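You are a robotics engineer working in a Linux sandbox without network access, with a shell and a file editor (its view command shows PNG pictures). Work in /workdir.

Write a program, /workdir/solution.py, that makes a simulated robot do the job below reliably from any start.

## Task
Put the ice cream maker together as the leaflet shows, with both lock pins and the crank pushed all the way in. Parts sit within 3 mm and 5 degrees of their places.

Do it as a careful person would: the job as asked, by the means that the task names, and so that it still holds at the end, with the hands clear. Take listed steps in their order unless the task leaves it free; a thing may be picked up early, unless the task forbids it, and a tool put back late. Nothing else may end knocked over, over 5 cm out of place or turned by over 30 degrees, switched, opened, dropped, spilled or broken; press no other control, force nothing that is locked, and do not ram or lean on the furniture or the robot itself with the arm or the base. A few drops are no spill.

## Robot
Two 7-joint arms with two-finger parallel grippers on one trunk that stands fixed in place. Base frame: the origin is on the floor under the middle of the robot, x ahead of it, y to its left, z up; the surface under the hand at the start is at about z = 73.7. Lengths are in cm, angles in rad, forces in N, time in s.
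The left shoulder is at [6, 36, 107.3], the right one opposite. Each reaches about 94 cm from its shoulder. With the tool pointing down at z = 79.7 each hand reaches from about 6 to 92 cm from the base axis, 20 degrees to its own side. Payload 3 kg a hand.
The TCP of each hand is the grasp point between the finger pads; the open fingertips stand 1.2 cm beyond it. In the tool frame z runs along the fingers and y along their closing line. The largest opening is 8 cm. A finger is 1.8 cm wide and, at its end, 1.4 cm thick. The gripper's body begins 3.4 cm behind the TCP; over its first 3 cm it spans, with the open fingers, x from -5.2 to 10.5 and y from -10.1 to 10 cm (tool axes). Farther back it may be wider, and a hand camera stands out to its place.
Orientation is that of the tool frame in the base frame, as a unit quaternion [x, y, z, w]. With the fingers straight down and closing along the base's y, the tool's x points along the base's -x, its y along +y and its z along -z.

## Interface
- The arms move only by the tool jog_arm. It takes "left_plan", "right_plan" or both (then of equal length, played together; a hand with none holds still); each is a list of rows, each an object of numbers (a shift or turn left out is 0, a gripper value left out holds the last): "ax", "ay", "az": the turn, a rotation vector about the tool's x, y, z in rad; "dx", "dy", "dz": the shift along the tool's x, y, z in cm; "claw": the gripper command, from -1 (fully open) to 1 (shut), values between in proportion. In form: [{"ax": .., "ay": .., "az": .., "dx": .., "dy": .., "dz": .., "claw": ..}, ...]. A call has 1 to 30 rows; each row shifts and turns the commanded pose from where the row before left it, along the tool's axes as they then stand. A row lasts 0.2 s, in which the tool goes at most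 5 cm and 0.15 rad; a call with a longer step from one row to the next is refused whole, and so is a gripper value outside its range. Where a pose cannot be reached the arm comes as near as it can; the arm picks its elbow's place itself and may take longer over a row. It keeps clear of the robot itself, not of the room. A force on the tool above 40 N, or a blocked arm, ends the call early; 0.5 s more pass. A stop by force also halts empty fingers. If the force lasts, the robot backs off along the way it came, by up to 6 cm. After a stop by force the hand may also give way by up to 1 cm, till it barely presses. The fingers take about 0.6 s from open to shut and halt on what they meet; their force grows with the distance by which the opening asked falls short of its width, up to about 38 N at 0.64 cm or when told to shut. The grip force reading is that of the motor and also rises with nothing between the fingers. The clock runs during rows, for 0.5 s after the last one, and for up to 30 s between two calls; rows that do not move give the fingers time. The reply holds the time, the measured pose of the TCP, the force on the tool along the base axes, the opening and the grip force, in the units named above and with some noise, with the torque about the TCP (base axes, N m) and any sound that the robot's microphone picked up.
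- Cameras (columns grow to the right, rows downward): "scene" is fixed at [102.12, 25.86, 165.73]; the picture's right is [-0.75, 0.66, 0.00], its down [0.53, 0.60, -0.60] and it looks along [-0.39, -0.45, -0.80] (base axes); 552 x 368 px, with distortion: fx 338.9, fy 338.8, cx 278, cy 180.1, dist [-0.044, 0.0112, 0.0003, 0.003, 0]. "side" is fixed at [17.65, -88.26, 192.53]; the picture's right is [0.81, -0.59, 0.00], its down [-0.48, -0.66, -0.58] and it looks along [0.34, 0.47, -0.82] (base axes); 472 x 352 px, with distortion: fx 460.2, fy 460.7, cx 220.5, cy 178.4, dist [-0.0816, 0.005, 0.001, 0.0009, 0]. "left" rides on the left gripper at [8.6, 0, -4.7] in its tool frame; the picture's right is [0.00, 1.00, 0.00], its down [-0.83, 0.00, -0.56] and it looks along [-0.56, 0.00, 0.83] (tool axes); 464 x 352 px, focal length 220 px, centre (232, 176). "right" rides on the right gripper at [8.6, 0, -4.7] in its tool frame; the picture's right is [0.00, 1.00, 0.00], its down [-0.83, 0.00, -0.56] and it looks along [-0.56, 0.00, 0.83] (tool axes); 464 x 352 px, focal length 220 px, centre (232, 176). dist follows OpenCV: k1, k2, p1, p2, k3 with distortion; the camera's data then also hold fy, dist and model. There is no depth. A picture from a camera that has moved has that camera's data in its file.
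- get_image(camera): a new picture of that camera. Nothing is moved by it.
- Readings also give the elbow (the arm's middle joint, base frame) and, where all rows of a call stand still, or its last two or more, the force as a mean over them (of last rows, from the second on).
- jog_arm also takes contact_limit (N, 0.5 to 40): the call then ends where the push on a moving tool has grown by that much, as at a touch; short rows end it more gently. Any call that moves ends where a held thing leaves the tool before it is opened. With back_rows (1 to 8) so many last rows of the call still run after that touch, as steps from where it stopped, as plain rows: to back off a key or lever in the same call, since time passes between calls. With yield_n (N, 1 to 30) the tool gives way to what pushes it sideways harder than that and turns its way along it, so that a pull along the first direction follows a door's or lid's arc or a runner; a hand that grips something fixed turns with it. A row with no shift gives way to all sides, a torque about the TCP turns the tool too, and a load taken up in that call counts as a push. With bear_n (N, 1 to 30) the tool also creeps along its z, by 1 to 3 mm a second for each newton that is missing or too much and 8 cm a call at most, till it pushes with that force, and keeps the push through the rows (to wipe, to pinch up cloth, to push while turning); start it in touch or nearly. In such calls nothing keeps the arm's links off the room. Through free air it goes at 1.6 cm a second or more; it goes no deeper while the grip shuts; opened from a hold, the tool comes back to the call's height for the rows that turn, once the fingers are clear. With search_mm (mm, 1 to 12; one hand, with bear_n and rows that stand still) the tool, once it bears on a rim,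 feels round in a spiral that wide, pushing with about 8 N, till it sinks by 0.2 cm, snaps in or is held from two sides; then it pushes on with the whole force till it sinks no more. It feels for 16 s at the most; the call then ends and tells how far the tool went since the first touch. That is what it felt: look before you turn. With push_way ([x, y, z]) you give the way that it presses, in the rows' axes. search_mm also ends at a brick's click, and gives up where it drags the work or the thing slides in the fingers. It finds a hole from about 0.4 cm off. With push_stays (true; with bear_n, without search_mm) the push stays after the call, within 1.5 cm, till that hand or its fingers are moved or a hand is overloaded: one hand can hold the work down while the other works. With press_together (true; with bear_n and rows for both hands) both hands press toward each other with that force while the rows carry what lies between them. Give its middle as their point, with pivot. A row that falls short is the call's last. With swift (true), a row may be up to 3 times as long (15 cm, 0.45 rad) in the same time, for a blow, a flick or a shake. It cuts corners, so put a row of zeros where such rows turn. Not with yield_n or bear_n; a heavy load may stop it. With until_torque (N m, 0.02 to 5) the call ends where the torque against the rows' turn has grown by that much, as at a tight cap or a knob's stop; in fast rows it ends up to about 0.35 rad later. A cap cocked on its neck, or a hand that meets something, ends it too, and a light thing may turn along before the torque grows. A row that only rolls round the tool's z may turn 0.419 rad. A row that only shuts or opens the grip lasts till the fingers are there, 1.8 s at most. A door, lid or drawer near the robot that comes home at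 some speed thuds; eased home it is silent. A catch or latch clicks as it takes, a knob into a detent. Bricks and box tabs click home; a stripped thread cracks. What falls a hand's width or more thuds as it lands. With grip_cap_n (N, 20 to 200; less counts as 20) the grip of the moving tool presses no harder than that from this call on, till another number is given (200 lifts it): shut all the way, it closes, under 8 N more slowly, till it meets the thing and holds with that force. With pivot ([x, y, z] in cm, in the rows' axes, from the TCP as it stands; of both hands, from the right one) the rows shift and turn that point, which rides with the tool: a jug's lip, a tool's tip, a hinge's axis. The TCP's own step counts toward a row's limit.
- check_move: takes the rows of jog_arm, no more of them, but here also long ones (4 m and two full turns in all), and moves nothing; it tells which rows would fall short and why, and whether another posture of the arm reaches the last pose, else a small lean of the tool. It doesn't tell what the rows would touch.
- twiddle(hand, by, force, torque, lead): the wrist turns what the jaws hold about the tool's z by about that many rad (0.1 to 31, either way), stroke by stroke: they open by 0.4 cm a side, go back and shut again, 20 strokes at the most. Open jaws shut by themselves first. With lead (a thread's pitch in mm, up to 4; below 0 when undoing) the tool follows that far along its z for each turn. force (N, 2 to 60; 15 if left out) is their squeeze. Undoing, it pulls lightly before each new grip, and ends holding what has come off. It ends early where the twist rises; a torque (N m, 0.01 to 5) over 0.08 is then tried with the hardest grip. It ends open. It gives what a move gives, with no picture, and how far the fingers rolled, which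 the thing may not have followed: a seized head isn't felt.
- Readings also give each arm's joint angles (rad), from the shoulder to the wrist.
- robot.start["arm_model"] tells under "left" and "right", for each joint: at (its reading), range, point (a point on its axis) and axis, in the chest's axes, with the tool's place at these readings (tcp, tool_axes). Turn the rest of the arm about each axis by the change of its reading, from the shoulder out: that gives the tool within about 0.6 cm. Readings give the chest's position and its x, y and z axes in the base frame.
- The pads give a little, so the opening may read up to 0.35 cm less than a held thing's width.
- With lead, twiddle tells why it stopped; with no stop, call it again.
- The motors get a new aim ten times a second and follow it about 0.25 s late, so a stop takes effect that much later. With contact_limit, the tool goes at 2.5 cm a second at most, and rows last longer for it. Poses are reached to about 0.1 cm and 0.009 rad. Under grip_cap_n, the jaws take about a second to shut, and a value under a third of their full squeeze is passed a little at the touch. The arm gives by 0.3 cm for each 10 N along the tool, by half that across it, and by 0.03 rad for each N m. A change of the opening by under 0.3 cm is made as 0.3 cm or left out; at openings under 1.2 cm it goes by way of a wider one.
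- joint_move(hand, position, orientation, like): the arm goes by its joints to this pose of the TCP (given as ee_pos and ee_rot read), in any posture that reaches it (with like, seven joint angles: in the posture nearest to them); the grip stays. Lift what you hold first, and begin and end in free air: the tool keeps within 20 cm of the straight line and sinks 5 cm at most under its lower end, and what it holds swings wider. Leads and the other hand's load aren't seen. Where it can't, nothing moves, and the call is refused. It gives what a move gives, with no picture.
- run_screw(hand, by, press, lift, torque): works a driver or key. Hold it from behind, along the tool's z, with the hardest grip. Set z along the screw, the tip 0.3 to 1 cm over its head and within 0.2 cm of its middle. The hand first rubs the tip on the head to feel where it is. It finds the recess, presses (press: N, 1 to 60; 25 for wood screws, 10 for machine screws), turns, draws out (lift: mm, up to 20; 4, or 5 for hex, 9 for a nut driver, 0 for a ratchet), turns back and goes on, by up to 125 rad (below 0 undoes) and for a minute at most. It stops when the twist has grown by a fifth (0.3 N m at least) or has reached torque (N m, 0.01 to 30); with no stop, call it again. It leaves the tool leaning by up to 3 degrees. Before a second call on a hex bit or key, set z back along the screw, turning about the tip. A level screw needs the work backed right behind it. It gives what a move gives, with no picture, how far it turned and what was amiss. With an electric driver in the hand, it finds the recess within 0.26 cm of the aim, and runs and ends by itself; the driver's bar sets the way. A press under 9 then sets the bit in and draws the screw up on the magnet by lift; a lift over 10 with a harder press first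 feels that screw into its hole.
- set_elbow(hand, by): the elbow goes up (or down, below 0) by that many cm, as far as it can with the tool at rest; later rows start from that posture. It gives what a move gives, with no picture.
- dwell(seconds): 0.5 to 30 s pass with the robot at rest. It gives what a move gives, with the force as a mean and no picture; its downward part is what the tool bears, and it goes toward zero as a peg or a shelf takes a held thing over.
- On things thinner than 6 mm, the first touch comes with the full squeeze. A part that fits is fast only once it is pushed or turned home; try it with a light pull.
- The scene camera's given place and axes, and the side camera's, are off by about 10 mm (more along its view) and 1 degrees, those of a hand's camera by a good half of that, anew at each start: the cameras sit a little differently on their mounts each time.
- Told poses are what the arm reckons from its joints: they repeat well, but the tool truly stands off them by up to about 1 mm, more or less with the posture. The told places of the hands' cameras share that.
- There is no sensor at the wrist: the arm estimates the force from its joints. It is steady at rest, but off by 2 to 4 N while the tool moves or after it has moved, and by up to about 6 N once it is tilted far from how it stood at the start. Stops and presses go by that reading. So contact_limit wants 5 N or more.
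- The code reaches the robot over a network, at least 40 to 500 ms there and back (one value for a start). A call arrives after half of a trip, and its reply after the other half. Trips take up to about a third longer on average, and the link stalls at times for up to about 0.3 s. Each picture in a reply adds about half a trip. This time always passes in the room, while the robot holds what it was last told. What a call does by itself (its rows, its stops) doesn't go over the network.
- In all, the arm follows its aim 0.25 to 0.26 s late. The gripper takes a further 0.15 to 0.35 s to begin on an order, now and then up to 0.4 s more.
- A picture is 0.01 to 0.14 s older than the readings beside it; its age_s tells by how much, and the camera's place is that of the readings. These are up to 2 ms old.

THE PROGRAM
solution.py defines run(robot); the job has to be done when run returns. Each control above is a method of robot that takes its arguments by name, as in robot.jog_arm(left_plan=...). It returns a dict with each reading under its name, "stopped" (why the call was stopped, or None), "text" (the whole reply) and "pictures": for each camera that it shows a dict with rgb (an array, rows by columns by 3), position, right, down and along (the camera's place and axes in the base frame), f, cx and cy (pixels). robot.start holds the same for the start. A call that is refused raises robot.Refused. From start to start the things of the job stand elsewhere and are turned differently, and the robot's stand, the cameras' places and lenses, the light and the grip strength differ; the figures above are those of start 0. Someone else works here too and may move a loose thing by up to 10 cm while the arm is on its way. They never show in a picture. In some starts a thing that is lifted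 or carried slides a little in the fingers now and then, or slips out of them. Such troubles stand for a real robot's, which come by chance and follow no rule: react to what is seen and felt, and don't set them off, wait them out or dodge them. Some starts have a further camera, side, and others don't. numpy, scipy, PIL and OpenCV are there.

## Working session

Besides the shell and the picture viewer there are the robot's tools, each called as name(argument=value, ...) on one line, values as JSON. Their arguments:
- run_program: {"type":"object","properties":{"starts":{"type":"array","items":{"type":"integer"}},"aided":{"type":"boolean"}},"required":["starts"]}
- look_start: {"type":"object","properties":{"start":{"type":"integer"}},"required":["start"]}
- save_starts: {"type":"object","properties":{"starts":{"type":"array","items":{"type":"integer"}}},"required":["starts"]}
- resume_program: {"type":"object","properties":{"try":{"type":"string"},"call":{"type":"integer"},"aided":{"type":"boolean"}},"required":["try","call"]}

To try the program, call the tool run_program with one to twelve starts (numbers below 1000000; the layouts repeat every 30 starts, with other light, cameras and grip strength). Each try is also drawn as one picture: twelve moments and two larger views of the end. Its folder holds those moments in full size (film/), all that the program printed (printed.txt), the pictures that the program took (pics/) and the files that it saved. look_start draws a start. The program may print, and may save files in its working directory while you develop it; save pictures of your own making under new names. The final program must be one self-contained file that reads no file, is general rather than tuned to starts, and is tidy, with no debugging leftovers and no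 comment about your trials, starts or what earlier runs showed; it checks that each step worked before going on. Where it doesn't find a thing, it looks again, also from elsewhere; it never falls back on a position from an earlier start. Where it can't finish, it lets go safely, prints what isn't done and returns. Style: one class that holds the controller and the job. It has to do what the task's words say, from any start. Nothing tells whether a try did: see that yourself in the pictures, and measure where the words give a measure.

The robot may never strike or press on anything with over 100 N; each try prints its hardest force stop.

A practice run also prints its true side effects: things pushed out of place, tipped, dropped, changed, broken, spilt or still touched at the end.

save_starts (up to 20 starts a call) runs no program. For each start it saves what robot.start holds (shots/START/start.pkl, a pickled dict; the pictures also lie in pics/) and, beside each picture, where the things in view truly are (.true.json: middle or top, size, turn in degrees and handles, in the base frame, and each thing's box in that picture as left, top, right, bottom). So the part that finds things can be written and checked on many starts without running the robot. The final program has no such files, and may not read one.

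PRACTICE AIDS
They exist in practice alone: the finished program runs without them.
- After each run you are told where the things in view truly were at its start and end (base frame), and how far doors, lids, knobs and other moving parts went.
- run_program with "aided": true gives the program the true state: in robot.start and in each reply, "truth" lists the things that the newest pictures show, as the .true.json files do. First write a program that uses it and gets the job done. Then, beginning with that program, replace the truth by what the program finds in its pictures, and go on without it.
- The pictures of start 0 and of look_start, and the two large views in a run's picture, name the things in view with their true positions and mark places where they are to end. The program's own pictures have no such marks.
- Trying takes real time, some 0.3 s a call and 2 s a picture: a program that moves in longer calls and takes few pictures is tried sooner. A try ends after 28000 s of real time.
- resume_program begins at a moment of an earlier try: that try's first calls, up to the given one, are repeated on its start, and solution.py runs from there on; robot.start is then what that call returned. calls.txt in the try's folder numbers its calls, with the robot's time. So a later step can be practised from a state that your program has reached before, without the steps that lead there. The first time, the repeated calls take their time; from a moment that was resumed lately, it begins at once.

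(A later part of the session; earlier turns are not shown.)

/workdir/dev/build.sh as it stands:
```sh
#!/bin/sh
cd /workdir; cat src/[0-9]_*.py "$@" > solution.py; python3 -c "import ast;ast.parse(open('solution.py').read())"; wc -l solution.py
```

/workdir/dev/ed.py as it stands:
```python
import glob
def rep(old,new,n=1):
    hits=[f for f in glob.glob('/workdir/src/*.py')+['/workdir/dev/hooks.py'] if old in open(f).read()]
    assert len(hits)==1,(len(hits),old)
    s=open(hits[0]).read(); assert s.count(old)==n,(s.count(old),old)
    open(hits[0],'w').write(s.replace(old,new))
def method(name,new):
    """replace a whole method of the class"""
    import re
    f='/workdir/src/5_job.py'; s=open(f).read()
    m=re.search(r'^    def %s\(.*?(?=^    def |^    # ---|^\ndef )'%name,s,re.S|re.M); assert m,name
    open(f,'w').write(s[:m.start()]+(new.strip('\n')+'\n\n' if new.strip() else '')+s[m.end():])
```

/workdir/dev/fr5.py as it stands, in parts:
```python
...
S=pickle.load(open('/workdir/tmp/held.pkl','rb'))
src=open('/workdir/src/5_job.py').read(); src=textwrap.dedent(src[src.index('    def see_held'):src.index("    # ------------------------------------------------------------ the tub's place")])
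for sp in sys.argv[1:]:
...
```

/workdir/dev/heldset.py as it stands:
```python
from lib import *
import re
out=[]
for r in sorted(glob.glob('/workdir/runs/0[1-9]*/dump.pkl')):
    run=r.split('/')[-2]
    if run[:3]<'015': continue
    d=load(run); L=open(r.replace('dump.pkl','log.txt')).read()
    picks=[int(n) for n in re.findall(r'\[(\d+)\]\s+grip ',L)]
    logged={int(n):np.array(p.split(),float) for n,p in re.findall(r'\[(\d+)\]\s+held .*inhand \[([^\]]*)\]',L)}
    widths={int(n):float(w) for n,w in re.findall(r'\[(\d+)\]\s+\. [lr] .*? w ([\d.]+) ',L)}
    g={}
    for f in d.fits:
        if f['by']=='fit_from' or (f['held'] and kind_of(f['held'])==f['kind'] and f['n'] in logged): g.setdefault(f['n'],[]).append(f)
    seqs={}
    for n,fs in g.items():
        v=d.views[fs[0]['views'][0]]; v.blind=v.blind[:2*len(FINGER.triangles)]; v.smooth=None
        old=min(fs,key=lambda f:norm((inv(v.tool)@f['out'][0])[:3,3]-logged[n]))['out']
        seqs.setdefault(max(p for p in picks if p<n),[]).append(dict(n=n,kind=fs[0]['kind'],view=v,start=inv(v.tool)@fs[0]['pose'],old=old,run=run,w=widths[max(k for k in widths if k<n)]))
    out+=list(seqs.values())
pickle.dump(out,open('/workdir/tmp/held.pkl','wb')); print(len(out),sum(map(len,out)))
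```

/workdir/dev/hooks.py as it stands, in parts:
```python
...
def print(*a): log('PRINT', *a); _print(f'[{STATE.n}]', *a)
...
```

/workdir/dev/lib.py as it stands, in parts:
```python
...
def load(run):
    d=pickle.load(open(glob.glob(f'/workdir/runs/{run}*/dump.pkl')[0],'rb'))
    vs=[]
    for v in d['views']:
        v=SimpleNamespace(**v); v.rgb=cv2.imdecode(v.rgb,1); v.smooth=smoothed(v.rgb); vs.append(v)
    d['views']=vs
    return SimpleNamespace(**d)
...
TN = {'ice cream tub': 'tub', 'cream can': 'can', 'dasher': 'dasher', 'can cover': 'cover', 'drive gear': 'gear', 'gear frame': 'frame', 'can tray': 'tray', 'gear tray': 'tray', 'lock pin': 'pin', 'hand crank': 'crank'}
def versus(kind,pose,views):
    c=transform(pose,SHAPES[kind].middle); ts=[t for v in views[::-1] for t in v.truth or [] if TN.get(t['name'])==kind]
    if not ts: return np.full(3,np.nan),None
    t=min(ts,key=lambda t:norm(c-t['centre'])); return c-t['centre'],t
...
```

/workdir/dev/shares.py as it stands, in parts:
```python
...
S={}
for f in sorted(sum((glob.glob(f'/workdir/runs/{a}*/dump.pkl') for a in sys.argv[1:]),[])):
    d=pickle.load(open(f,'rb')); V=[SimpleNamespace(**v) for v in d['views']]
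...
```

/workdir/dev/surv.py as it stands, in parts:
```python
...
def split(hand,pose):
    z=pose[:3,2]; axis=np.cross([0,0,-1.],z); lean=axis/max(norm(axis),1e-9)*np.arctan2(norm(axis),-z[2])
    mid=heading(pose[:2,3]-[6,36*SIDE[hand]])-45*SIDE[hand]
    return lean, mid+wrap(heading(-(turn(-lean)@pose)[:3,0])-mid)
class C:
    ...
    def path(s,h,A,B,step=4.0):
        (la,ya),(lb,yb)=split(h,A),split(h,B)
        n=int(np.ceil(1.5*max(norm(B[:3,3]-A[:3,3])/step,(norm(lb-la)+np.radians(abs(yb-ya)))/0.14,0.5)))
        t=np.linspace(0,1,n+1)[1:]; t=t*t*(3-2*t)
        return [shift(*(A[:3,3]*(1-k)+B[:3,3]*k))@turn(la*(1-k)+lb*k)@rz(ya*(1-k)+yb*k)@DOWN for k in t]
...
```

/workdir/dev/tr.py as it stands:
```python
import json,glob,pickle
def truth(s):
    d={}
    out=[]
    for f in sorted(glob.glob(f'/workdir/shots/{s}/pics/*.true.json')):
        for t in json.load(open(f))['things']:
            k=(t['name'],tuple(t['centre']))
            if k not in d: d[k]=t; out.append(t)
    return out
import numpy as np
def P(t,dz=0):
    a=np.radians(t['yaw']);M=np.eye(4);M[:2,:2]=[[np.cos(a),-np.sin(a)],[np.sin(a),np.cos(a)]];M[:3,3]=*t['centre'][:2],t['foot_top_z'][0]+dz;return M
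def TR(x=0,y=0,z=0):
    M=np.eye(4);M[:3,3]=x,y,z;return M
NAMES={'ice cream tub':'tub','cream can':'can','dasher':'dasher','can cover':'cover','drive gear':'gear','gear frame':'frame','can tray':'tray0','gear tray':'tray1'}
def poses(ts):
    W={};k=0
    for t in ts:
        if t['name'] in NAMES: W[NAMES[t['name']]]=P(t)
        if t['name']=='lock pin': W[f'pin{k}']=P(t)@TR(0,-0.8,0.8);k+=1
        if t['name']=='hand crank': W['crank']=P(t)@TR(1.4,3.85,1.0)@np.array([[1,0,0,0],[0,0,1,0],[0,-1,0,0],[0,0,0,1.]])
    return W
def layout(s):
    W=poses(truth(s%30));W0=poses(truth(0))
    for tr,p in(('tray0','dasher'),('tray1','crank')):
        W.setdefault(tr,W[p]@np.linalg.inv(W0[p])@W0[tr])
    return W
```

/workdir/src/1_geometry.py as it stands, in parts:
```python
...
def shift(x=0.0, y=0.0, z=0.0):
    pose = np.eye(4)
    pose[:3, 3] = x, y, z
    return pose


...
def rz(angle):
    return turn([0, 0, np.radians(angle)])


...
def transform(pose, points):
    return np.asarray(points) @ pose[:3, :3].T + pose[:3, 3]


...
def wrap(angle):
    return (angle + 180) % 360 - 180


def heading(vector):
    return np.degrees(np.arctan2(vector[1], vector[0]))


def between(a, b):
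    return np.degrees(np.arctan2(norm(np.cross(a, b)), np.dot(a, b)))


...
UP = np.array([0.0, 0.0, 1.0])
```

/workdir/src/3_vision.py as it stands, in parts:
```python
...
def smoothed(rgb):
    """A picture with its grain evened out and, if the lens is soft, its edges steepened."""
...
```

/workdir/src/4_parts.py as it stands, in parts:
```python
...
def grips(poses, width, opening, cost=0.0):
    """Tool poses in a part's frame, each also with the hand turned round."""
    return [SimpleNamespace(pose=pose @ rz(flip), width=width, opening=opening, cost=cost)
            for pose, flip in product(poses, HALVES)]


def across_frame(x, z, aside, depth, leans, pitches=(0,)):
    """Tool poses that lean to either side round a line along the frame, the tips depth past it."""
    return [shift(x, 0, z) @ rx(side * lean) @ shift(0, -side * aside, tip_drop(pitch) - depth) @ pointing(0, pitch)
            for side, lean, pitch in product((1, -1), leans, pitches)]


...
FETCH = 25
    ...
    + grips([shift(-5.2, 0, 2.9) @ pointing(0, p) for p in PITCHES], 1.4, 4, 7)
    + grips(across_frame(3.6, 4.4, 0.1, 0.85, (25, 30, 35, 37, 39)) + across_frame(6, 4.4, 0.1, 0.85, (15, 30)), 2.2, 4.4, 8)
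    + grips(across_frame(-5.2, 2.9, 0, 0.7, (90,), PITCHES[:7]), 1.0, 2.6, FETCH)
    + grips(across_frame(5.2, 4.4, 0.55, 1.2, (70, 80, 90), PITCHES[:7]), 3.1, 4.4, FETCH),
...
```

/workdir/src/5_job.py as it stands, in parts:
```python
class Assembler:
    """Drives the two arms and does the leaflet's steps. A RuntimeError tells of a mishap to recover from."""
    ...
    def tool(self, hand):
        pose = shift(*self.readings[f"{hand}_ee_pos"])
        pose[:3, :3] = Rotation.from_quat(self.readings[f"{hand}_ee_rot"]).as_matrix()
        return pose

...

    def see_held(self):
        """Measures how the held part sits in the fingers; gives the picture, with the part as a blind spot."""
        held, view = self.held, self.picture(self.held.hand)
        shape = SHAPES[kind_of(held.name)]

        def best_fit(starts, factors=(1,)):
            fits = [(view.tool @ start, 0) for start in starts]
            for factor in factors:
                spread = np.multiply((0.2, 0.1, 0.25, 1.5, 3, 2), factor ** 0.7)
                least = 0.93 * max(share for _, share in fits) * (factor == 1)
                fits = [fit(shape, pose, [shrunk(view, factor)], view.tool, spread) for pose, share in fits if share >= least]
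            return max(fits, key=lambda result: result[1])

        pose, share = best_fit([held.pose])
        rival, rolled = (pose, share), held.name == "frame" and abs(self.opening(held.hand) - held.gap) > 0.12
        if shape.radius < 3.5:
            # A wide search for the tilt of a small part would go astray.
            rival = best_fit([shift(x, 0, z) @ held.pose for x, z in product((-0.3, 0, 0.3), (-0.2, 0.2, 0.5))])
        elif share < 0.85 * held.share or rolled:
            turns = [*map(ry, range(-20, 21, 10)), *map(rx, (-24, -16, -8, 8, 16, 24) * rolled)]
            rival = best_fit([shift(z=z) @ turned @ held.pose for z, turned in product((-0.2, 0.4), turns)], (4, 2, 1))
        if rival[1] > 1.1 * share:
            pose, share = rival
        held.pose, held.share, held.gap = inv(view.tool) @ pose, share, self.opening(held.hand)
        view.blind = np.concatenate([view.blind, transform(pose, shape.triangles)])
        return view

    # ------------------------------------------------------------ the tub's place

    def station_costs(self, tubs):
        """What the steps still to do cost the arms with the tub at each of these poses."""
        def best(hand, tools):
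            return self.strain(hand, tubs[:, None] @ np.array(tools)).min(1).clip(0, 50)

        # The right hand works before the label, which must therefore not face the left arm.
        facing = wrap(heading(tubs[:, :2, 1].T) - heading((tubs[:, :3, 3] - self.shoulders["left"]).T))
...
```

```bash
cd /workdir/dev && sed -i "s/if run\[:3\]<'015': continue/if run[:3]<'024': continue/; s/v.smooth=None$/v.smooth=None; v.rgb=cv2.imencode('.png',v.rgb)[1] if v.rgb.ndim==3 else v.rgb/; s/max(p for p in picks if p<n)/max([0]+[p for p in picks if p<n])/" heldset.py && python3 heldset.py && cat > hv.py <<'E'
# hv.py kinds 'old=>new;;old=>new' ... : variants of see_held
from lib import *
import textwrap
S=pickle.load(open('/workdir/tmp/held.pkl','rb'))
src=open('/workdir/src/5_job.py').read(); src=textwrap.dedent(src[src.index('    def see_held'):src.index("    # ------------------------------------------------------------ the tub's place")])
def tilt(k,p): return min(between(p[:3,1],UP),between(-p[:3,1],UP)) if k=='crank' else between(p[:3,2],UP)
for k in sys.argv[1].split(','):
  for var in sys.argv[2:]:
    code=open(var).read() if var.endswith('.py') else src
    for e in filter(None,var.split(';;')) if not var.endswith('.py') else []:
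        a,b=e.split('=>'); assert a in code,a; code=code.replace(a,b.replace('\\n','\n'))
    exec(code); R={}; bad=[]
    for seq in S:
        s=seq[0]
        if s['kind']!=k or len(seq)<3: continue
        key='tube' if k=='frame' and s['w']<3 else 'all'
        j=Assembler.__new__(Assembler); j.held=SimpleNamespace(name=k,hand='left',pose=s['start'],share=0.6,gap=4.1 if s['w']>3 else 2.2,seen=False)
        for i,x in enumerate(seq):
            v=SimpleNamespace(**vars(x['view'])); v.rgb=cv2.imdecode(v.rgb,1); v.smooth=smoothed(v.rgb); j.picture=lambda h:v; j.opening=lambda h:x['w']
            see_held(j); j.held.seen=True; p=v.tool@j.held.pose
            e,tt=versus(k,p,[v])
            if tt is None or norm(versus(k,x['old'][0],[v])[0])>3 or i==0: continue
            r=[wrap(heading(p[:,0])-tt['yaw']) if k in('frame','pin') else 0,abs(tilt(k,p)-tt['tilt'])*(k!='pin'),norm(e[:2]),abs(e[2])]; R.setdefault(key,[]).append(r)
            if abs(r[0])>1.5*(1+(k=='pin')) or r[1]>3 or r[2]>0.3: bad.append(f"{s['run'][:3]}/{s['run'][-3:]}:{x['n']}")
    print(k,var[-60:])
    for key,r in sorted(R.items()): print('   ',key,len(r),'rms',np.sqrt((np.array(r)**2).mean(0)),'med',np.median(np.abs(r),0))
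    print('    bad',len(bad),*bad[:8],flush=True)
E
time python3 hv.py frame '' '(0.2, 0.1, 0.25, 1.5, 3, 2)=>(0.2, 0.01, 0.25, 0.3, 3, 0.1) if held.seen and len(starts)==1 else (0.2, 0.1, 0.25, 1.5, 3, 2)' '(0.2, 0.1, 0.25, 1.5, 3, 2)=>(0.2, 0.0, 0.25, 0.0, 3, 0.0) if held.seen and len(starts)==1 else (0.2, 0.1, 0.25, 1.5, 3, 2)'
```

```text
341 1356
frame 
    all 124 rms [30.27 14.09  1.    0.25] med [0.36 0.64 0.07 0.06]
    tube 28 rms [65.85 33.61  1.84  1.14] med [1.36 3.04 0.3  0.1 ]
    bad 35 027/230:242 027/230:244 027/230:246 028/232:229 028/232:231 028/232:233 028/232:252 028/232:254
frame eld.seen and len(starts)==1 else (0.2, 0.1, 0.25, 1.5, 3, 2)
    all 124 rms [29.75 14.08  0.88  0.81] med [0.45 0.61 0.07 0.06]
    tube 28 rms [65.23 33.82  1.64  0.99] med [1.96 2.67 0.34 0.14]
    bad 40 027/230:242 027/230:244 027/230:246 028/232:229 028/232:231 028/232:233 028/232:252 028/232:254
frame eld.seen and len(starts)==1 else (0.2, 0.1, 0.25, 1.5, 3, 2)
    all 124 rms [29.76 14.07  0.88  0.81] med [0.42 0.55 0.08 0.06]
    tube 28 rms [65.21 33.85  1.63  1.01] med [1.87 2.57 0.33 0.16]
    bad 39 027/230:242 027/230:244 027/230:246 028/232:229 028/232:231 028/232:233 028/232:252 028/232:254
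real	1m47.492s
user	3m19.800s
sys	0m1.554s
```

```bash
cd /workdir/dev && python3 - <<'E'
s=open('hv.py').read()
s=s.replace("if s['kind']!=k or len(seq)<3: continue","""if s['kind']!=k or len(seq)<3 or (os.environ.get('TUBE') and s['w']>3): continue
        t0=versus(k,s['old'][0],[s['view']])[1]
        if t0 is None or k=='frame' and t0['tilt']>25 or s['run']+str(s['n'])=='028_start232226': continue
        if os.environ.get('TUBE'): print('\\n  ',s['run'],s['n'],inv(s['start'])[:3,3],s['start'][0,0].round(),end=': ')""")
s=s.replace("            if abs(r[0])>1.5","            if os.environ.get('TUBE'): print('%.1f/%.1f/%.2f/s%.2f'%(*r[:3],j.held.share),end=' ')\n            if abs(r[0])>1.5")
open('hv.py','w').write(s)
E
export OMP_NUM_THREADS=1 OPENBLAS_NUM_THREADS=1; TUBE=1 python3 hv.py frame '' '(0.2, 0.1, 0.25, 1.5, 3, 2)=>(0.2, 0.0, 0.25, 0.0, 3, 0.0) if held.seen else (0.2, 0.1, 0.25, 1.5, 3, 2)' '(0.2, 0.1, 0.25, 1.5, 3, 2)=>(0,)*6 if held.seen else (0.2, 0.1, 0.25, 1.5, 3, 2)'
```

```text
   030_start230 204 [ 3.63 -0.26  5.04] 1.0: -1.1/2.3/0.27/s0.50 -0.6/1.0/0.15/s0.52 -0.9/2.2/0.18/s0.51 
   033_start251 207 [5.91 0.21 4.97] 1.0: -0.1/0.8/0.07/s0.63 0.4/1.9/0.10/s0.63 -0.2/0.9/0.13/s0.61 
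   034_start258 199 [ 3.64 -0.23  4.89] 1.0: -0.1/1.0/0.07/s0.53 0.3/0.7/0.08/s0.50 -1.1/0.2/0.20/s0.48 
   038_start260 240 [ 3.7  -0.15  5.04] 1.0: -1.0/1.2/0.21/s0.43 -2.0/0.1/0.33/s0.43 -1.6/3.4/0.32/s0.39 -1.8/4.3/0.38/s0.45 -2.3/4.7/0.52/s0.45 -1.7/3.5/0.31/s0.39 -2.3/3.0/0.38/s0.44 
   038_start260 318 [ 3.57 -0.24  4.9 ] 1.0: -1.1/3.1/0.32/s0.45 -2.0/3.5/0.34/s0.46 -1.7/3.4/0.23/s0.47 -0.8/3.3/0.24/s0.43 -1.5/3.4/0.35/s0.42 -1.2/1.4/0.30/s0.46 -1.7/4.5/0.37/s0.41 frame 
    tube 23 rms [1.38 2.72 0.28 0.13] med [1.13 2.33 0.27 0.09]
    bad 12 038/260:245 038/260:247 038/260:263 038/260:265 038/260:267 038/260:286 038/260:321 038/260:323

   030_start230 204 [ 3.63 -0.26  5.04] 1.0: -1.4/2.8/0.32/s0.47 -2.1/2.4/0.37/s0.45 -1.8/3.6/0.31/s0.50 
   033_start251 207 [5.91 0.21 4.97] 1.0: -0.2/0.6/0.12/s0.60 0.7/1.5/0.03/s0.56 -0.1/0.9/0.13/s0.61 
   034_start258 199 [ 3.64 -0.23  4.89] 1.0: 0.1/0.8/0.09/s0.37 0.5/0.2/0.13/s0.35 -0.7/0.7/0.13/s0.51 
   038_start260 240 [ 3.7  -0.15  5.04] 1.0: -0.7/1.9/0.16/s0.40 -0.5/1.5/0.15/s0.29 -0.8/2.1/0.19/s0.41 -1.0/3.2/0.25/s0.42 -0.6/3.0/0.42/s0.28 -0.5/1.6/0.15/s0.37 -0.7/4.3/0.25/s0.40 
   038_start260 318 [ 3.57 -0.24  4.9 ] 1.0: -2.2/3.4/0.43/s0.41 -2.7/3.0/0.43/s0.41 -2.8/2.9/0.35/s0.41 -2.2/4.8/0.42/s0.40 -2.2/1.9/0.53/s0.36 -2.3/0.5/0.42/s0.41 -2.3/3.8/0.47/s0.38 frame , 0.0, 3, 0.0) if held.seen else (0.2, 0.1, 0.25, 1.5, 3, 2)
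    tube 23 rms [1.54 2.57 0.31 0.2 ] med [0.82 2.09 0.25 0.15]
    bad 13 030/230:207 030/230:209 030/230:211 038/260:263 038/260:265 038/260:286 038/260:321 038/260:323

   030_start230 204 [ 3.63 -0.26  5.04] 1.0: -1.3/2.9/0.35/s0.45 -1.9/2.4/0.36/s0.42 -1.7/3.6/0.32/s0.49 
   033_start251 207 [5.91 0.21 4.97] 1.0: -0.2/0.6/0.09/s0.51 0.5/1.9/0.15/s0.48 -0.2/0.8/0.15/s0.55 
   034_start258 199 [ 3.64 -0.23  4.89] 1.0: -0.0/0.8/0.10/s0.33 0.3/0.6/0.14/s0.27 -0.6/0.7/0.11/s0.41 
   038_start260 240 [ 3.7  -0.15  5.04] 1.0: -0.6/1.8/0.11/s0.33 -0.5/1.5/0.13/s0.29 -0.6/1.9/0.17/s0.39 -0.9/3.1/0.18/s0.36 -0.0/3.8/0.22/s0.24 1.0/4.9/0.11/s0.28 0.2/2.0/0.06/s0.29 
   038_start260 318 [ 3.57 -0.24  4.9 ] 1.0: -1.7/4.9/0.41/s0.34 -2.3/2.0/0.42/s0.37 -2.2/2.3/0.35/s0.34 -1.8/3.5/0.41/s0.32 -1.7/1.1/0.51/s0.29 -1.7/0.2/0.39/s0.29 -1.6/3.3/0.43/s0.33 frame  3, 2)=>(0,)*6 if held.seen else (0.2, 0.1, 0.25, 1.5, 3, 2)
    tube 23 rms [1.26 2.57 0.28 0.19] med [0.85 1.95 0.18 0.07]
    bad 13 030/230:207 030/230:209 030/230:211 038/260:263 038/260:265 038/260:267 038/260:321 038/260:323
```

```bash
cd /workdir && cat > tmp/e.py <<'E'
import sys; sys.path.insert(0,'dev')
from ed import *
rep('''    + grips(across_frame(3.6, 4.4, 0.1, 0.85, (25, 30, 35, 37, 39)) + across_frame(6, 4.4, 0.1, 0.85, (15, 30)), 2.2, 4.4, 8)
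''','''    + grips(across_frame(3.6, 4.4, 0.1, 0.85, (25, 30, 35, 37, 38)) + across_frame(6, 4.4, 0.1, 0.85, (15, 30)), 2.2, 4.4, FETCH)
''')
E
python3 tmp/e.py && sh dev/build.sh dev/hooks.py && cd dev && python3 plan.py 20 1 11 18 5 17
```

```text
1579 solution.py
20 [83.5 16.2]->[67.  13.2] -50 max 8.6@6 | can:0/0/1 das:0/0/0 cov:0/0/1 gea:10/1/1 frame:NONE pin:10/0/6 pin:10/0/4 cra:20/1/3 13s
1 [81.3 16.5]->[66.3 10.5] -40 max 3.9@1 | can:0/0/1 das:0/0/0 cov:0/0/1 gea:0/0/0 fra:30/11/1 pin:10/0/4 pin:10/0/3 cra:20/0/3 13s
11 [77.6 18.4]->[62.6 13.9] -40 max 1.8@1 | can:0/0/1 das:0/0/0 cov:10/0/1 gea:0/0/0 fra:30/4/19 pin:10/0/3 pin:10/0/3 cra:10/0/2 14s
18 [78.3 28.2]->[61.8 22.2] -70 max 16.2@0 | can:0/0/1 das:0/0/0 cov:10/0/1 gea:0/0/0 fra:30/2/3 pin:10/0/4 pin:20/0/6 cra:10/0/2 13s
5 [70.5 29.1]->[57.  27.6] -70 max 22.8@0 | can:0/0/1 das:0/0/0 cov:0/0/1 gea:0/0/0 fra:30/2/3 pin:10/0/4 pin:25/1/7 cra:10/0/3 13s
17 [81.4  8. ]->[67.9  8. ] -40 max 5.1@1 | can:0/0/1 das:0/0/0 cov:10/0/1 gea:10/0/1 fra:30/10/17 pin:10/0/6 pin:10/0/3 cra:20/0/3 12s
```

run_program(starts=[290,271,264,265,266,267,268,269], aided=true)

```text
start 290: the program ran to its end; ended at 974 s after 480 calls; force stops 0; side effects: none; picture: runs/039_start290/film.png
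truly, at the start (base frame, cm): ice cream tub middle [83.5, 16.2, 81.2], turned 123.0 degrees; cream can middle [60.6, 46.8, 79.6], turned 68.0 degrees; dasher middle [70.5, 37.4, 81.3], turned -55.0 degrees; can cover middle [71.8, 56.0, 75.4], turned -137.0 degrees; drive gear middle [82.4, 45.7, 74.8], turned -55.0 degrees; gear frame middle [93.5, -16.2, 76.8], turned -81.0 degrees; lock pin middle [71.7, -7.7, 75.0], turned -71.0 degrees; lock pin middle [73.6, -13.4, 75.0], turned -71.0 degrees; hand crank middle [79.8, -16.3, 75.2], turned -71.0 degrees; gear tray middle [82.7, -12.9, 74.3], turned -71.0 degrees; can tray middle [73.0, 47.0, 75.0], turned -55.0 degrees
truly, at the end (base frame, cm): ice cream tub middle [66.6, 11.5, 81.2], turned -52.0 degrees; cream can middle [66.6, 11.6, 80.2], turned 46.0 degrees; can cover middle [66.6, 11.5, 86.0], turned -156.0 degrees; drive gear middle [66.7, 11.5, 87.9], turned -137.0 degrees; gear frame middle [66.7, 11.5, 89.3], turned -52.0 degrees; lock pin middle [71.0, 4.6, 87.6], turned -52.0 degrees; lock pin middle [60.9, 17.3, 87.6], turned -51.0 degrees; hand crank middle [72.6, 4.0, 86.9], turned -52.0 degrees
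[39] can: the tub is no longer where it was
END can [-0.1 0.1 -1. ] 0; cov [0. 0. 4.8] 0; gea [0.1 0.1 6.7] 0; fra [0.1 0.1 8.1] 0; pin [8.1 -0.8 6.4] 20; pin [-8.1 -0.9 6.4] 14; cra [9.6 0.1 5.7] 90
cpu 163 pics 124 done 8 MB 392

start 271: the program ran to its end; ended at 893 s after 440 calls; force stops 0; side effects: none; picture: runs/039_start271/film.png
truly, at the start (base frame, cm): ice cream tub middle [81.3, 16.5, 82.6], turned -102.0 degrees; cream can middle [61.5, 46.9, 81.0], turned -76.0 degrees; dasher middle [64.1, 34.6, 82.7], turned -76.0 degrees; can cover middle [73.0, 50.0, 76.8], turned 125.0 degrees; drive gear middle [78.1, 38.2, 76.2], turned -76.0 degrees; gear frame middle [90.8, -12.4, 78.5], turned -71.0 degrees; lock pin middle [71.8, -9.9, 76.4], turned -71.0 degrees; lock pin middle [73.7, -15.6, 76.4], turned -71.0 degrees; hand crank middle [79.8, -18.6, 76.6], turned -71.0 degrees; can tray middle [69.8, 42.8, 76.4], turned -76.0 degrees; gear tray middle [82.7, -15.2, 75.7], turned -71.0 degrees
truly, at the end (base frame, cm): ice cream tub middle [66.5, 10.3, 82.6], turned -40.0 degrees; cream can middle [66.6, 10.3, 81.6], turned -84.0 degrees; dasher middle [66.6, 10.3, 83.7], turned -131.0 degrees; can cover middle [66.6, 10.2, 87.4], turned 112.0 degrees; drive gear middle [66.6, 10.2, 89.3], turned -86.0 degrees; gear frame middle [66.5, 10.4, 90.7], turned -40.0 degrees; lock pin middle [72.2, 4.4, 88.9], turned -41.0 degrees; lock pin middle [59.8, 14.8, 88.9], turned -39.0 degrees; hand crank middle [73.8, 4.3, 88.2], turned -40.0 degrees
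END can [0.1 0.1 -1. ] 0; das [0.1 0.1 1.1] 0; cov [0.1 -0.  4.8] 0; gea [0.1 -0.  6.7] 0; fra [-0.1 0.1 8.1] 0; pin [8.2 -0.9 6.3] 15; pin [-8. -0.9 6.3] 16; cra [9.4 0.1 5.6] 90
cpu 153 pics 114 done 8 MB 390

start 264: the program ran to its end; ended at 912 s after 481 calls; force stops 0; side effects: none; picture: runs/039_start264/film.png
truly, at the start (base frame, cm): ice cream tub middle [81.3, 7.4, 80.7], turned -40.0 degrees; cream can middle [71.4, 44.6, 79.1], turned -88.0 degrees; dasher middle [71.4, 32.1, 80.8], turned -88.0 degrees; can cover middle [85.4, 44.6, 74.9], turned -88.0 degrees; drive gear middle [85.9, 32.6, 74.3], turned -88.0 degrees; gear frame middle [80.9, -22.7, 76.6], turned -94.0 degrees; lock pin middle [64.4, -13.0, 74.5], turned -94.0 degrees; lock pin middle [64.0, -18.9, 74.5], turned -94.0 degrees; hand crank middle [68.5, -24.1, 74.7], turned -94.0 degrees; gear tray middle [72.5, -22.1, 73.8], turned -94.0 degrees; can tray middle [78.6, 38.9, 74.5], turned -88.0 degrees
truly, at the end (base frame, cm): ice cream tub middle [66.5, 8.9, 80.7], turned -50.0 degrees; cream can middle [66.4, 8.9, 79.7], turned -100.0 degrees; dasher middle [66.5, 8.9, 81.8], turned -140.0 degrees; can cover middle [66.4, 8.9, 85.5], turned 165.0 degrees; drive gear middle [66.5, 8.8, 87.4], turned -165.0 degrees; gear frame middle [66.5, 8.9, 88.8], turned -50.0 degrees; lock pin middle [60.6, 14.6, 87.1], turned -50.0 degrees; lock pin middle [71.0, 2.1, 87.1], turned -50.0 degrees; hand crank middle [72.5, 1.5, 86.4], turned -51.0 degrees
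[166] cover: the cover slipped out of the fingers
END can [-0.1 -0.1 -1. ] 0; das [0. -0.  1.1] 1; cov [-0.1 -0.1 4.8] 0; gea [0.1 -0.1 6.7] 0; fra [0. -0.  8.1] 0; pin [-8.2 -0.9 6.4] 13; pin [8.1 -0.9 6.4] 19; cra [9.5 -0.2 5.7] 89
cpu 164 pics 124 done 8 MB 397

start 265: the program ran to its end; ended at 818 s after 410 calls; force stops 0; side effects: none; picture: runs/039_start265/film.png
truly, at the start (base frame, cm): ice cream tub middle [73.5, -18.6, 82.3], turned 170.0 degrees; cream can middle [74.6, 24.4, 80.7], turned 81.0 degrees; dasher middle [73.2, 9.4, 82.4], turned -92.0 degrees; can cover middle [86.5, 18.3, 76.6], turned 67.0 degrees; drive gear middle [87.7, 8.9, 75.9], turned -92.0 degrees; gear frame middle [76.0, -44.2, 78.2], turned -102.0 degrees; lock pin middle [60.9, -32.3, 76.1], turned -102.0 degrees; lock pin middle [59.7, -38.2, 76.1], turned -102.0 degrees; hand crank middle [63.5, -43.9, 76.3], turned -102.0 degrees; gear tray middle [67.7, -42.4, 75.5], turned -102.0 degrees
truly, at the end (base frame, cm): ice cream tub middle [64.8, -6.7, 82.3], turned -31.0 degrees; cream can middle [64.8, -6.7, 81.3], turned 110.0 degrees; dasher middle [64.8, -6.7, 83.4], turned -121.0 degrees; can cover middle [64.8, -6.7, 87.2], turned -52.0 degrees; drive gear middle [64.8, -6.7, 89.0], turned -63.0 degrees; gear frame middle [64.7, -6.6, 90.4], turned -31.0 degrees; lock pin middle [71.2, -11.6, 88.7], turned -32.0 degrees; lock pin middle [57.4, -3.2, 88.7], turned -31.0 degrees; hand crank middle [72.8, -11.6, 88.0], turned -31.0 degrees
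END can [0. 0. -1.] 0; das [0. 0. 1.1] 0; cov [0. 0. 4.9] 0; gea [0. 0. 6.7] 0; fra [-0.1 0.  8.1] 0; pin [8. -0.9 6.4] 16; pin [-8.1 -0.8 6.4] 11; cra [9.4 -0.1 5.7] 89
cpu 148 pics 106 done 8 MB 392

start 266: the program ran to its end; ended at 1015 s after 442 calls; force stops 0; side effects: none; picture: runs/039_start266/film.png
truly, at the start (base frame, cm): ice cream tub middle [75.6, -9.5, 80.7], turned -152.0 degrees; cream can middle [71.9, 25.4, 79.1], turned -88.0 degrees; dasher middle [71.7, 12.9, 80.8], turned -88.0 degrees; can cover middle [83.4, 22.2, 74.9], turned -14.0 degrees; drive gear middle [86.2, 13.3, 74.3], turned -88.0 degrees; gear frame middle [76.3, -37.8, 76.6], turned -95.0 degrees; lock pin middle [60.0, -27.7, 74.5], turned -95.0 degrees; lock pin middle [59.4, -33.7, 74.5], turned -95.0 degrees; hand crank middle [63.8, -39.0, 74.7], turned -95.0 degrees; can tray middle [79.0, 19.6, 74.5], turned -88.0 degrees; gear tray middle [67.8, -37.0, 73.8], turned -95.0 degrees
truly, at the end (base frame, cm): ice cream tub middle [62.7, -6.8, 80.7], turned -33.0 degrees; cream can middle [62.6, -6.7, 79.7], turned -63.0 degrees; dasher middle [62.7, -6.8, 81.8], turned -123.0 degrees; can cover middle [62.7, -6.8, 85.5], turned -20.0 degrees; drive gear middle [62.8, -6.8, 87.4], turned -27.0 degrees; gear frame middle [62.6, -6.7, 88.8], turned -33.0 degrees; lock pin middle [69.0, -11.9, 87.0], turned -33.0 degrees; lock pin middle [55.3, -3.2, 87.1], turned -32.0 degrees; hand crank middle [70.6, -11.8, 86.3], turned -32.0 degrees
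[148] cover: the cover is no longer where it was
END can [-0.1 0. -1. ] 0; das [0. -0.  1.1] 0; cov [0. -0.  4.8] 0; gea [0.1 0.1 6.7] 0; fra [-0.1 0.  8.1] 0; pin [8.1 -0.8 6.3] 15; pin [-8.2 -1.  6.4] 14; cra [9.3 0.1 5.6] 90
cpu 156 pics 120 done 8 MB 402

start 267: the program ran to its end; ended at 884 s after 408 calls; force stops 0; side effects: none; picture: runs/039_start267/film.png
truly, at the start (base frame, cm): ice cream tub middle [80.6, -10.3, 81.3], turned -178.0 degrees; cream can middle [76.1, 26.9, 79.7], turned -72.0 degrees; dasher middle [74.4, 16.2, 81.4], turned -90.0 degrees; can cover middle [91.7, 30.9, 75.6], turned -26.0 degrees; drive gear middle [88.9, 16.3, 74.9], turned -90.0 degrees; gear frame middle [76.7, -44.0, 77.0], turned -148.0 degrees; lock pin middle [59.8, -27.0, 75.1], turned -101.0 degrees; lock pin middle [58.7, -32.9, 75.1], turned -101.0 degrees; hand crank middle [62.6, -38.5, 75.3], turned -101.0 degrees; gear tray middle [66.8, -36.9, 74.5], turned -101.0 degrees; can tray middle [81.9, 22.8, 75.1], turned -90.0 degrees
truly, at the end (base frame, cm): ice cream tub middle [64.1, -1.3, 81.3], turned -34.0 degrees; cream can middle [64.1, -1.3, 80.3], turned -42.0 degrees; dasher middle [64.1, -1.3, 82.4], turned -124.0 degrees; can cover middle [64.1, -1.3, 86.2], turned -151.0 degrees; drive gear middle [64.1, -1.4, 88.0], turned -34.0 degrees; gear frame middle [64.1, -1.3, 89.4], turned -34.0 degrees; lock pin middle [70.4, -6.5, 87.7], turned -34.0 degrees; lock pin middle [56.9, 2.4, 87.7], turned -33.0 degrees; hand crank middle [72.0, -6.6, 87.0], turned -33.0 degrees
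END can [0. -0. -1.] 0; das [0. -0.  1.1] 1; cov [0. -0.  4.9] 0; gea [0.1 -0.1 6.7] 0; fra [0. -0.  8.1] 0; pin [8.1 -0.8 6.4] 18; pin [-8. -1.  6.4] 9; cra [9.5 0. 5.7] 89
cpu 144 pics 106 done 8 MB 393

start 268: the program ran to its end; ended at 816 s after 420 calls; force stops 0; side effects: none; picture: runs/039_start268/film.png
truly, at the start (base frame, cm): ice cream tub middle [76.8, 0.4, 82.5], turned -37.0 degrees; cream can middle [62.4, 36.6, 80.9], turned -126.0 degrees; dasher middle [64.3, 24.7, 82.6], turned -94.0 degrees; can cover middle [77.4, 37.9, 76.8], turned 180.0 degrees; drive gear middle [78.7, 23.7, 76.1], turned -94.0 degrees; gear frame middle [85.7, -31.7, 78.4], turned -85.0 degrees; lock pin middle [67.8, -24.6, 76.3], turned -85.0 degrees; lock pin middle [68.3, -30.6, 76.3], turned -85.0 degrees; hand crank middle [73.5, -35.0, 76.5], turned -85.0 degrees; can tray middle [72.2, 30.7, 76.4], turned -94.0 degrees; gear tray middle [77.2, -32.4, 75.7], turned -85.0 degrees
truly, at the end (base frame, cm): ice cream tub middle [64.3, 3.9, 82.5], turned -40.0 degrees; cream can middle [64.3, 3.9, 81.5], turned -104.0 degrees; dasher middle [64.3, 4.0, 83.6], turned -130.0 degrees; can cover middle [64.4, 3.9, 87.4], turned 170.0 degrees; drive gear middle [64.4, 3.9, 89.2], turned -135.0 degrees; gear frame middle [64.3, 4.0, 90.6], turned -40.0 degrees; lock pin middle [69.9, -1.9, 88.9], turned -40.0 degrees; lock pin middle [57.4, 8.4, 88.9], turned -39.0 degrees; hand crank middle [71.5, -2.1, 88.3], turned -40.0 degrees
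[38] can: the tub is no longer where it was
END can [-0. 0. -1.] 0; das [-0.1 0.1 1.1] 0; cov [0.1 0.1 4.9] 0; gea [0.1 0.1 6.7] 0; fra [-0.1 0.1 8.1] 0; pin [8. -0.8 6.4] 21; pin [-8.2 -1.  6.4] 7; cra [9.4 0. 5.8] 89
cpu 156 pics 112 done 8 MB 392

start 269: the program ran to its end; ended at 834 s after 437 calls; force stops 0; side effects: none; picture: runs/039_start269/film.png
truly, at the start (base frame, cm): ice cream tub middle [76.3, 3.5, 82.4], turned 154.0 degrees; cream can middle [61.3, 41.1, 80.8], turned 108.0 degrees; dasher middle [64.0, 27.2, 82.5], turned -87.0 degrees; can cover middle [78.5, 37.0, 76.7], turned -11.0 degrees; drive gear middle [78.5, 28.1, 76.0], turned -87.0 degrees; gear frame middle [78.4, -35.3, 78.1], turned -95.0 degrees; lock pin middle [62.7, -20.6, 76.2], turned -88.0 degrees; lock pin middle [62.9, -26.5, 76.2], turned -88.0 degrees; hand crank middle [67.9, -31.2, 76.4], turned -88.0 degrees; can tray middle [71.2, 34.2, 76.3], turned -87.0 degrees; gear tray middle [71.7, -28.7, 75.6], turned -88.0 degrees
truly, at the end (base frame, cm): ice cream tub middle [62.3, 4.0, 82.4], turned -41.0 degrees; cream can middle [62.4, 4.0, 81.4], turned 96.0 degrees; dasher middle [62.3, 4.0, 83.5], turned -131.0 degrees; can cover middle [62.4, 3.9, 87.3], turned -53.0 degrees; drive gear middle [62.3, 4.0, 89.1], turned -137.0 degrees; gear frame middle [62.3, 4.1, 90.5], turned -41.0 degrees; lock pin middle [67.9, -1.9, 88.8], turned -42.0 degrees; lock pin middle [55.6, 8.6, 88.8], turned -39.0 degrees; hand crank middle [69.4, -2.2, 88.1], turned -40.0 degrees
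END can [0.1 0.1 -1. ] 0; das [-0.  0.  1.1] 0; cov [0.1 -0.  4.9] 0; gea [-0.  0.  6.7] 0; fra [-0.1 0.1 8.1] 0; pin [8.1 -0.8 6.4] 17; pin [-8.1 -0.9 6.4] 10; cra [9.4 -0.  5.7] 89
cpu 161 pics 112 done 8 MB 401
```

```bash
cd /workdir/dev && cat > margins.py <<'E'
from lib import *
R=[]
for f in sorted(sum((glob.glob(f'/workdir/runs/{a}*/dump.pkl') for a in sys.argv[1:]),[])):
    if 'done 8' not in open(f.replace('dump.pkl','printed.txt')).read(): continue
    d=pickle.load(open(f,'rb')); ts={}
    for v in d['views'][-2:]:
        for t in v['truth'] or []:
            k=TN.get(t['name']); ts.setdefault(k,{})[tuple(np.round(np.array(t['centre'])/5)) if k=='pin' else 0]=t
    if 'tub' not in ts: continue
    tub=ts['tub'][0]; T=inv(shift(*tub['centre'])@rz(tub['yaw']))
    P={k:sorted((transform(T,t['centre']) for t in v.values()),key=lambda p:-p[0]) for k,v in ts.items()}
    if len(P.get('pin',[]))<2: continue
    row=np.r_[P['frame'][0],P['crank'][0]-P['frame'][0],ts['crank'][0]['tilt'],(P['pin'][0][1]+P['pin'][-1][1])/2,P['pin'][0][2],P['pin'][-1][2]]
    R.append(row); print(f.split('/')[3][:3],f.split('/')[3][-3:],row)
R=np.array(R); print(R.min(0),np.median(R,0),R.max(0),sep='\n'); print(ts['crank'][0])
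E
python3 margins.py 033 034 039
```

```text
033 249 [-0.09  0.05  8.1   9.49 -0.17 -2.4  88.   -0.96  6.4   6.4 ]
033 250 [-0.09  0.05  8.1   9.4  -0.12 -2.5  88.   -0.85  6.4   6.3 ]
033 251 [ 0.    0.    8.1   9.4   0.01 -2.4  90.   -0.93  6.4   6.4 ]
033 252 [-0.07  0.08  8.1   9.43 -0.02 -2.4  89.   -0.92  6.4   6.4 ]
033 253 [-0.    0.    8.1   9.49  0.07 -2.5  91.   -0.88  6.4   6.4 ]
033 254 [-0.07 -0.07  8.1   9.48 -0.07 -2.4  88.   -0.96  6.4   6.4 ]
033 255 [-0.08  0.06  8.1   9.49 -0.05 -2.5  90.   -0.83  6.3   6.4 ]
034 256 [ 0.    0.    8.1   9.42  0.16 -2.4  91.   -0.96  6.4   6.4 ]
034 257 [-0.07  0.07  8.1   9.56 -0.16 -2.4  89.   -0.92  6.4   6.4 ]
034 258 [-0.14  0.    8.1   9.48  0.09 -2.4  90.   -0.88  6.4   6.4 ]
034 259 [-0.09  0.05  8.1   9.4   0.05 -2.4  91.   -0.91  6.4   6.4 ]
034 261 [-0.08  0.06  8.1   9.53  0.01 -2.3  89.   -0.86  6.4   6.4 ]
034 262 [-0.05  0.08  8.1   9.46 -0.06 -2.5  89.   -0.9   6.3   6.3 ]
034 263 [-0.14  0.01  8.1   9.59 -0.08 -2.4  88.   -0.88  6.3   6.4 ]
039 264 [ 0.   -0.    8.1   9.53 -0.16 -2.4  89.   -0.89  6.4   6.4 ]
039 265 [-0.14  0.03  8.1   9.52 -0.11 -2.4  89.   -0.86  6.4   6.4 ]
039 266 [-0.14  0.03  8.1   9.49  0.08 -2.5  90.   -0.93  6.3   6.4 ]
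039 267 [ 0.   -0.    8.1   9.51  0.02 -2.4  89.   -0.87  6.4   6.4 ]
039 268 [-0.06  0.08  8.1   9.44 -0.04 -2.3  89.   -0.92  6.4   6.4 ]
039 269 [-0.07  0.08  8.1   9.49 -0.1  -2.4  89.   -0.85  6.4   6.4 ]
039 271 [-0.06  0.08  8.1   9.51  0.02 -2.5  90.   -0.86  6.3   6.3 ]
039 290 [ 0.06  0.08  8.1   9.54  0.03 -2.4  90.   -0.85  6.4   6.4 ]
[-0.14 -0.07  8.1   9.4  -0.17 -2.5  88.   -0.96  6.3   6.3 ]
[-0.07  0.05  8.1   9.49 -0.03 -2.4  89.   -0.89  6.4   6.4 ]
[ 0.06  0.08  8.1   9.59  0.16 -2.3  91.   -0.83  6.4   6.4 ]
{'name': 'hand crank', 'centre': [72.6, 4.0, 86.9], 'size': [15.0, 9.3, 2.0], 'yaw': -52.0, 'tilt': 90, 'foot_top_z': [82.2, 91.6]}
```

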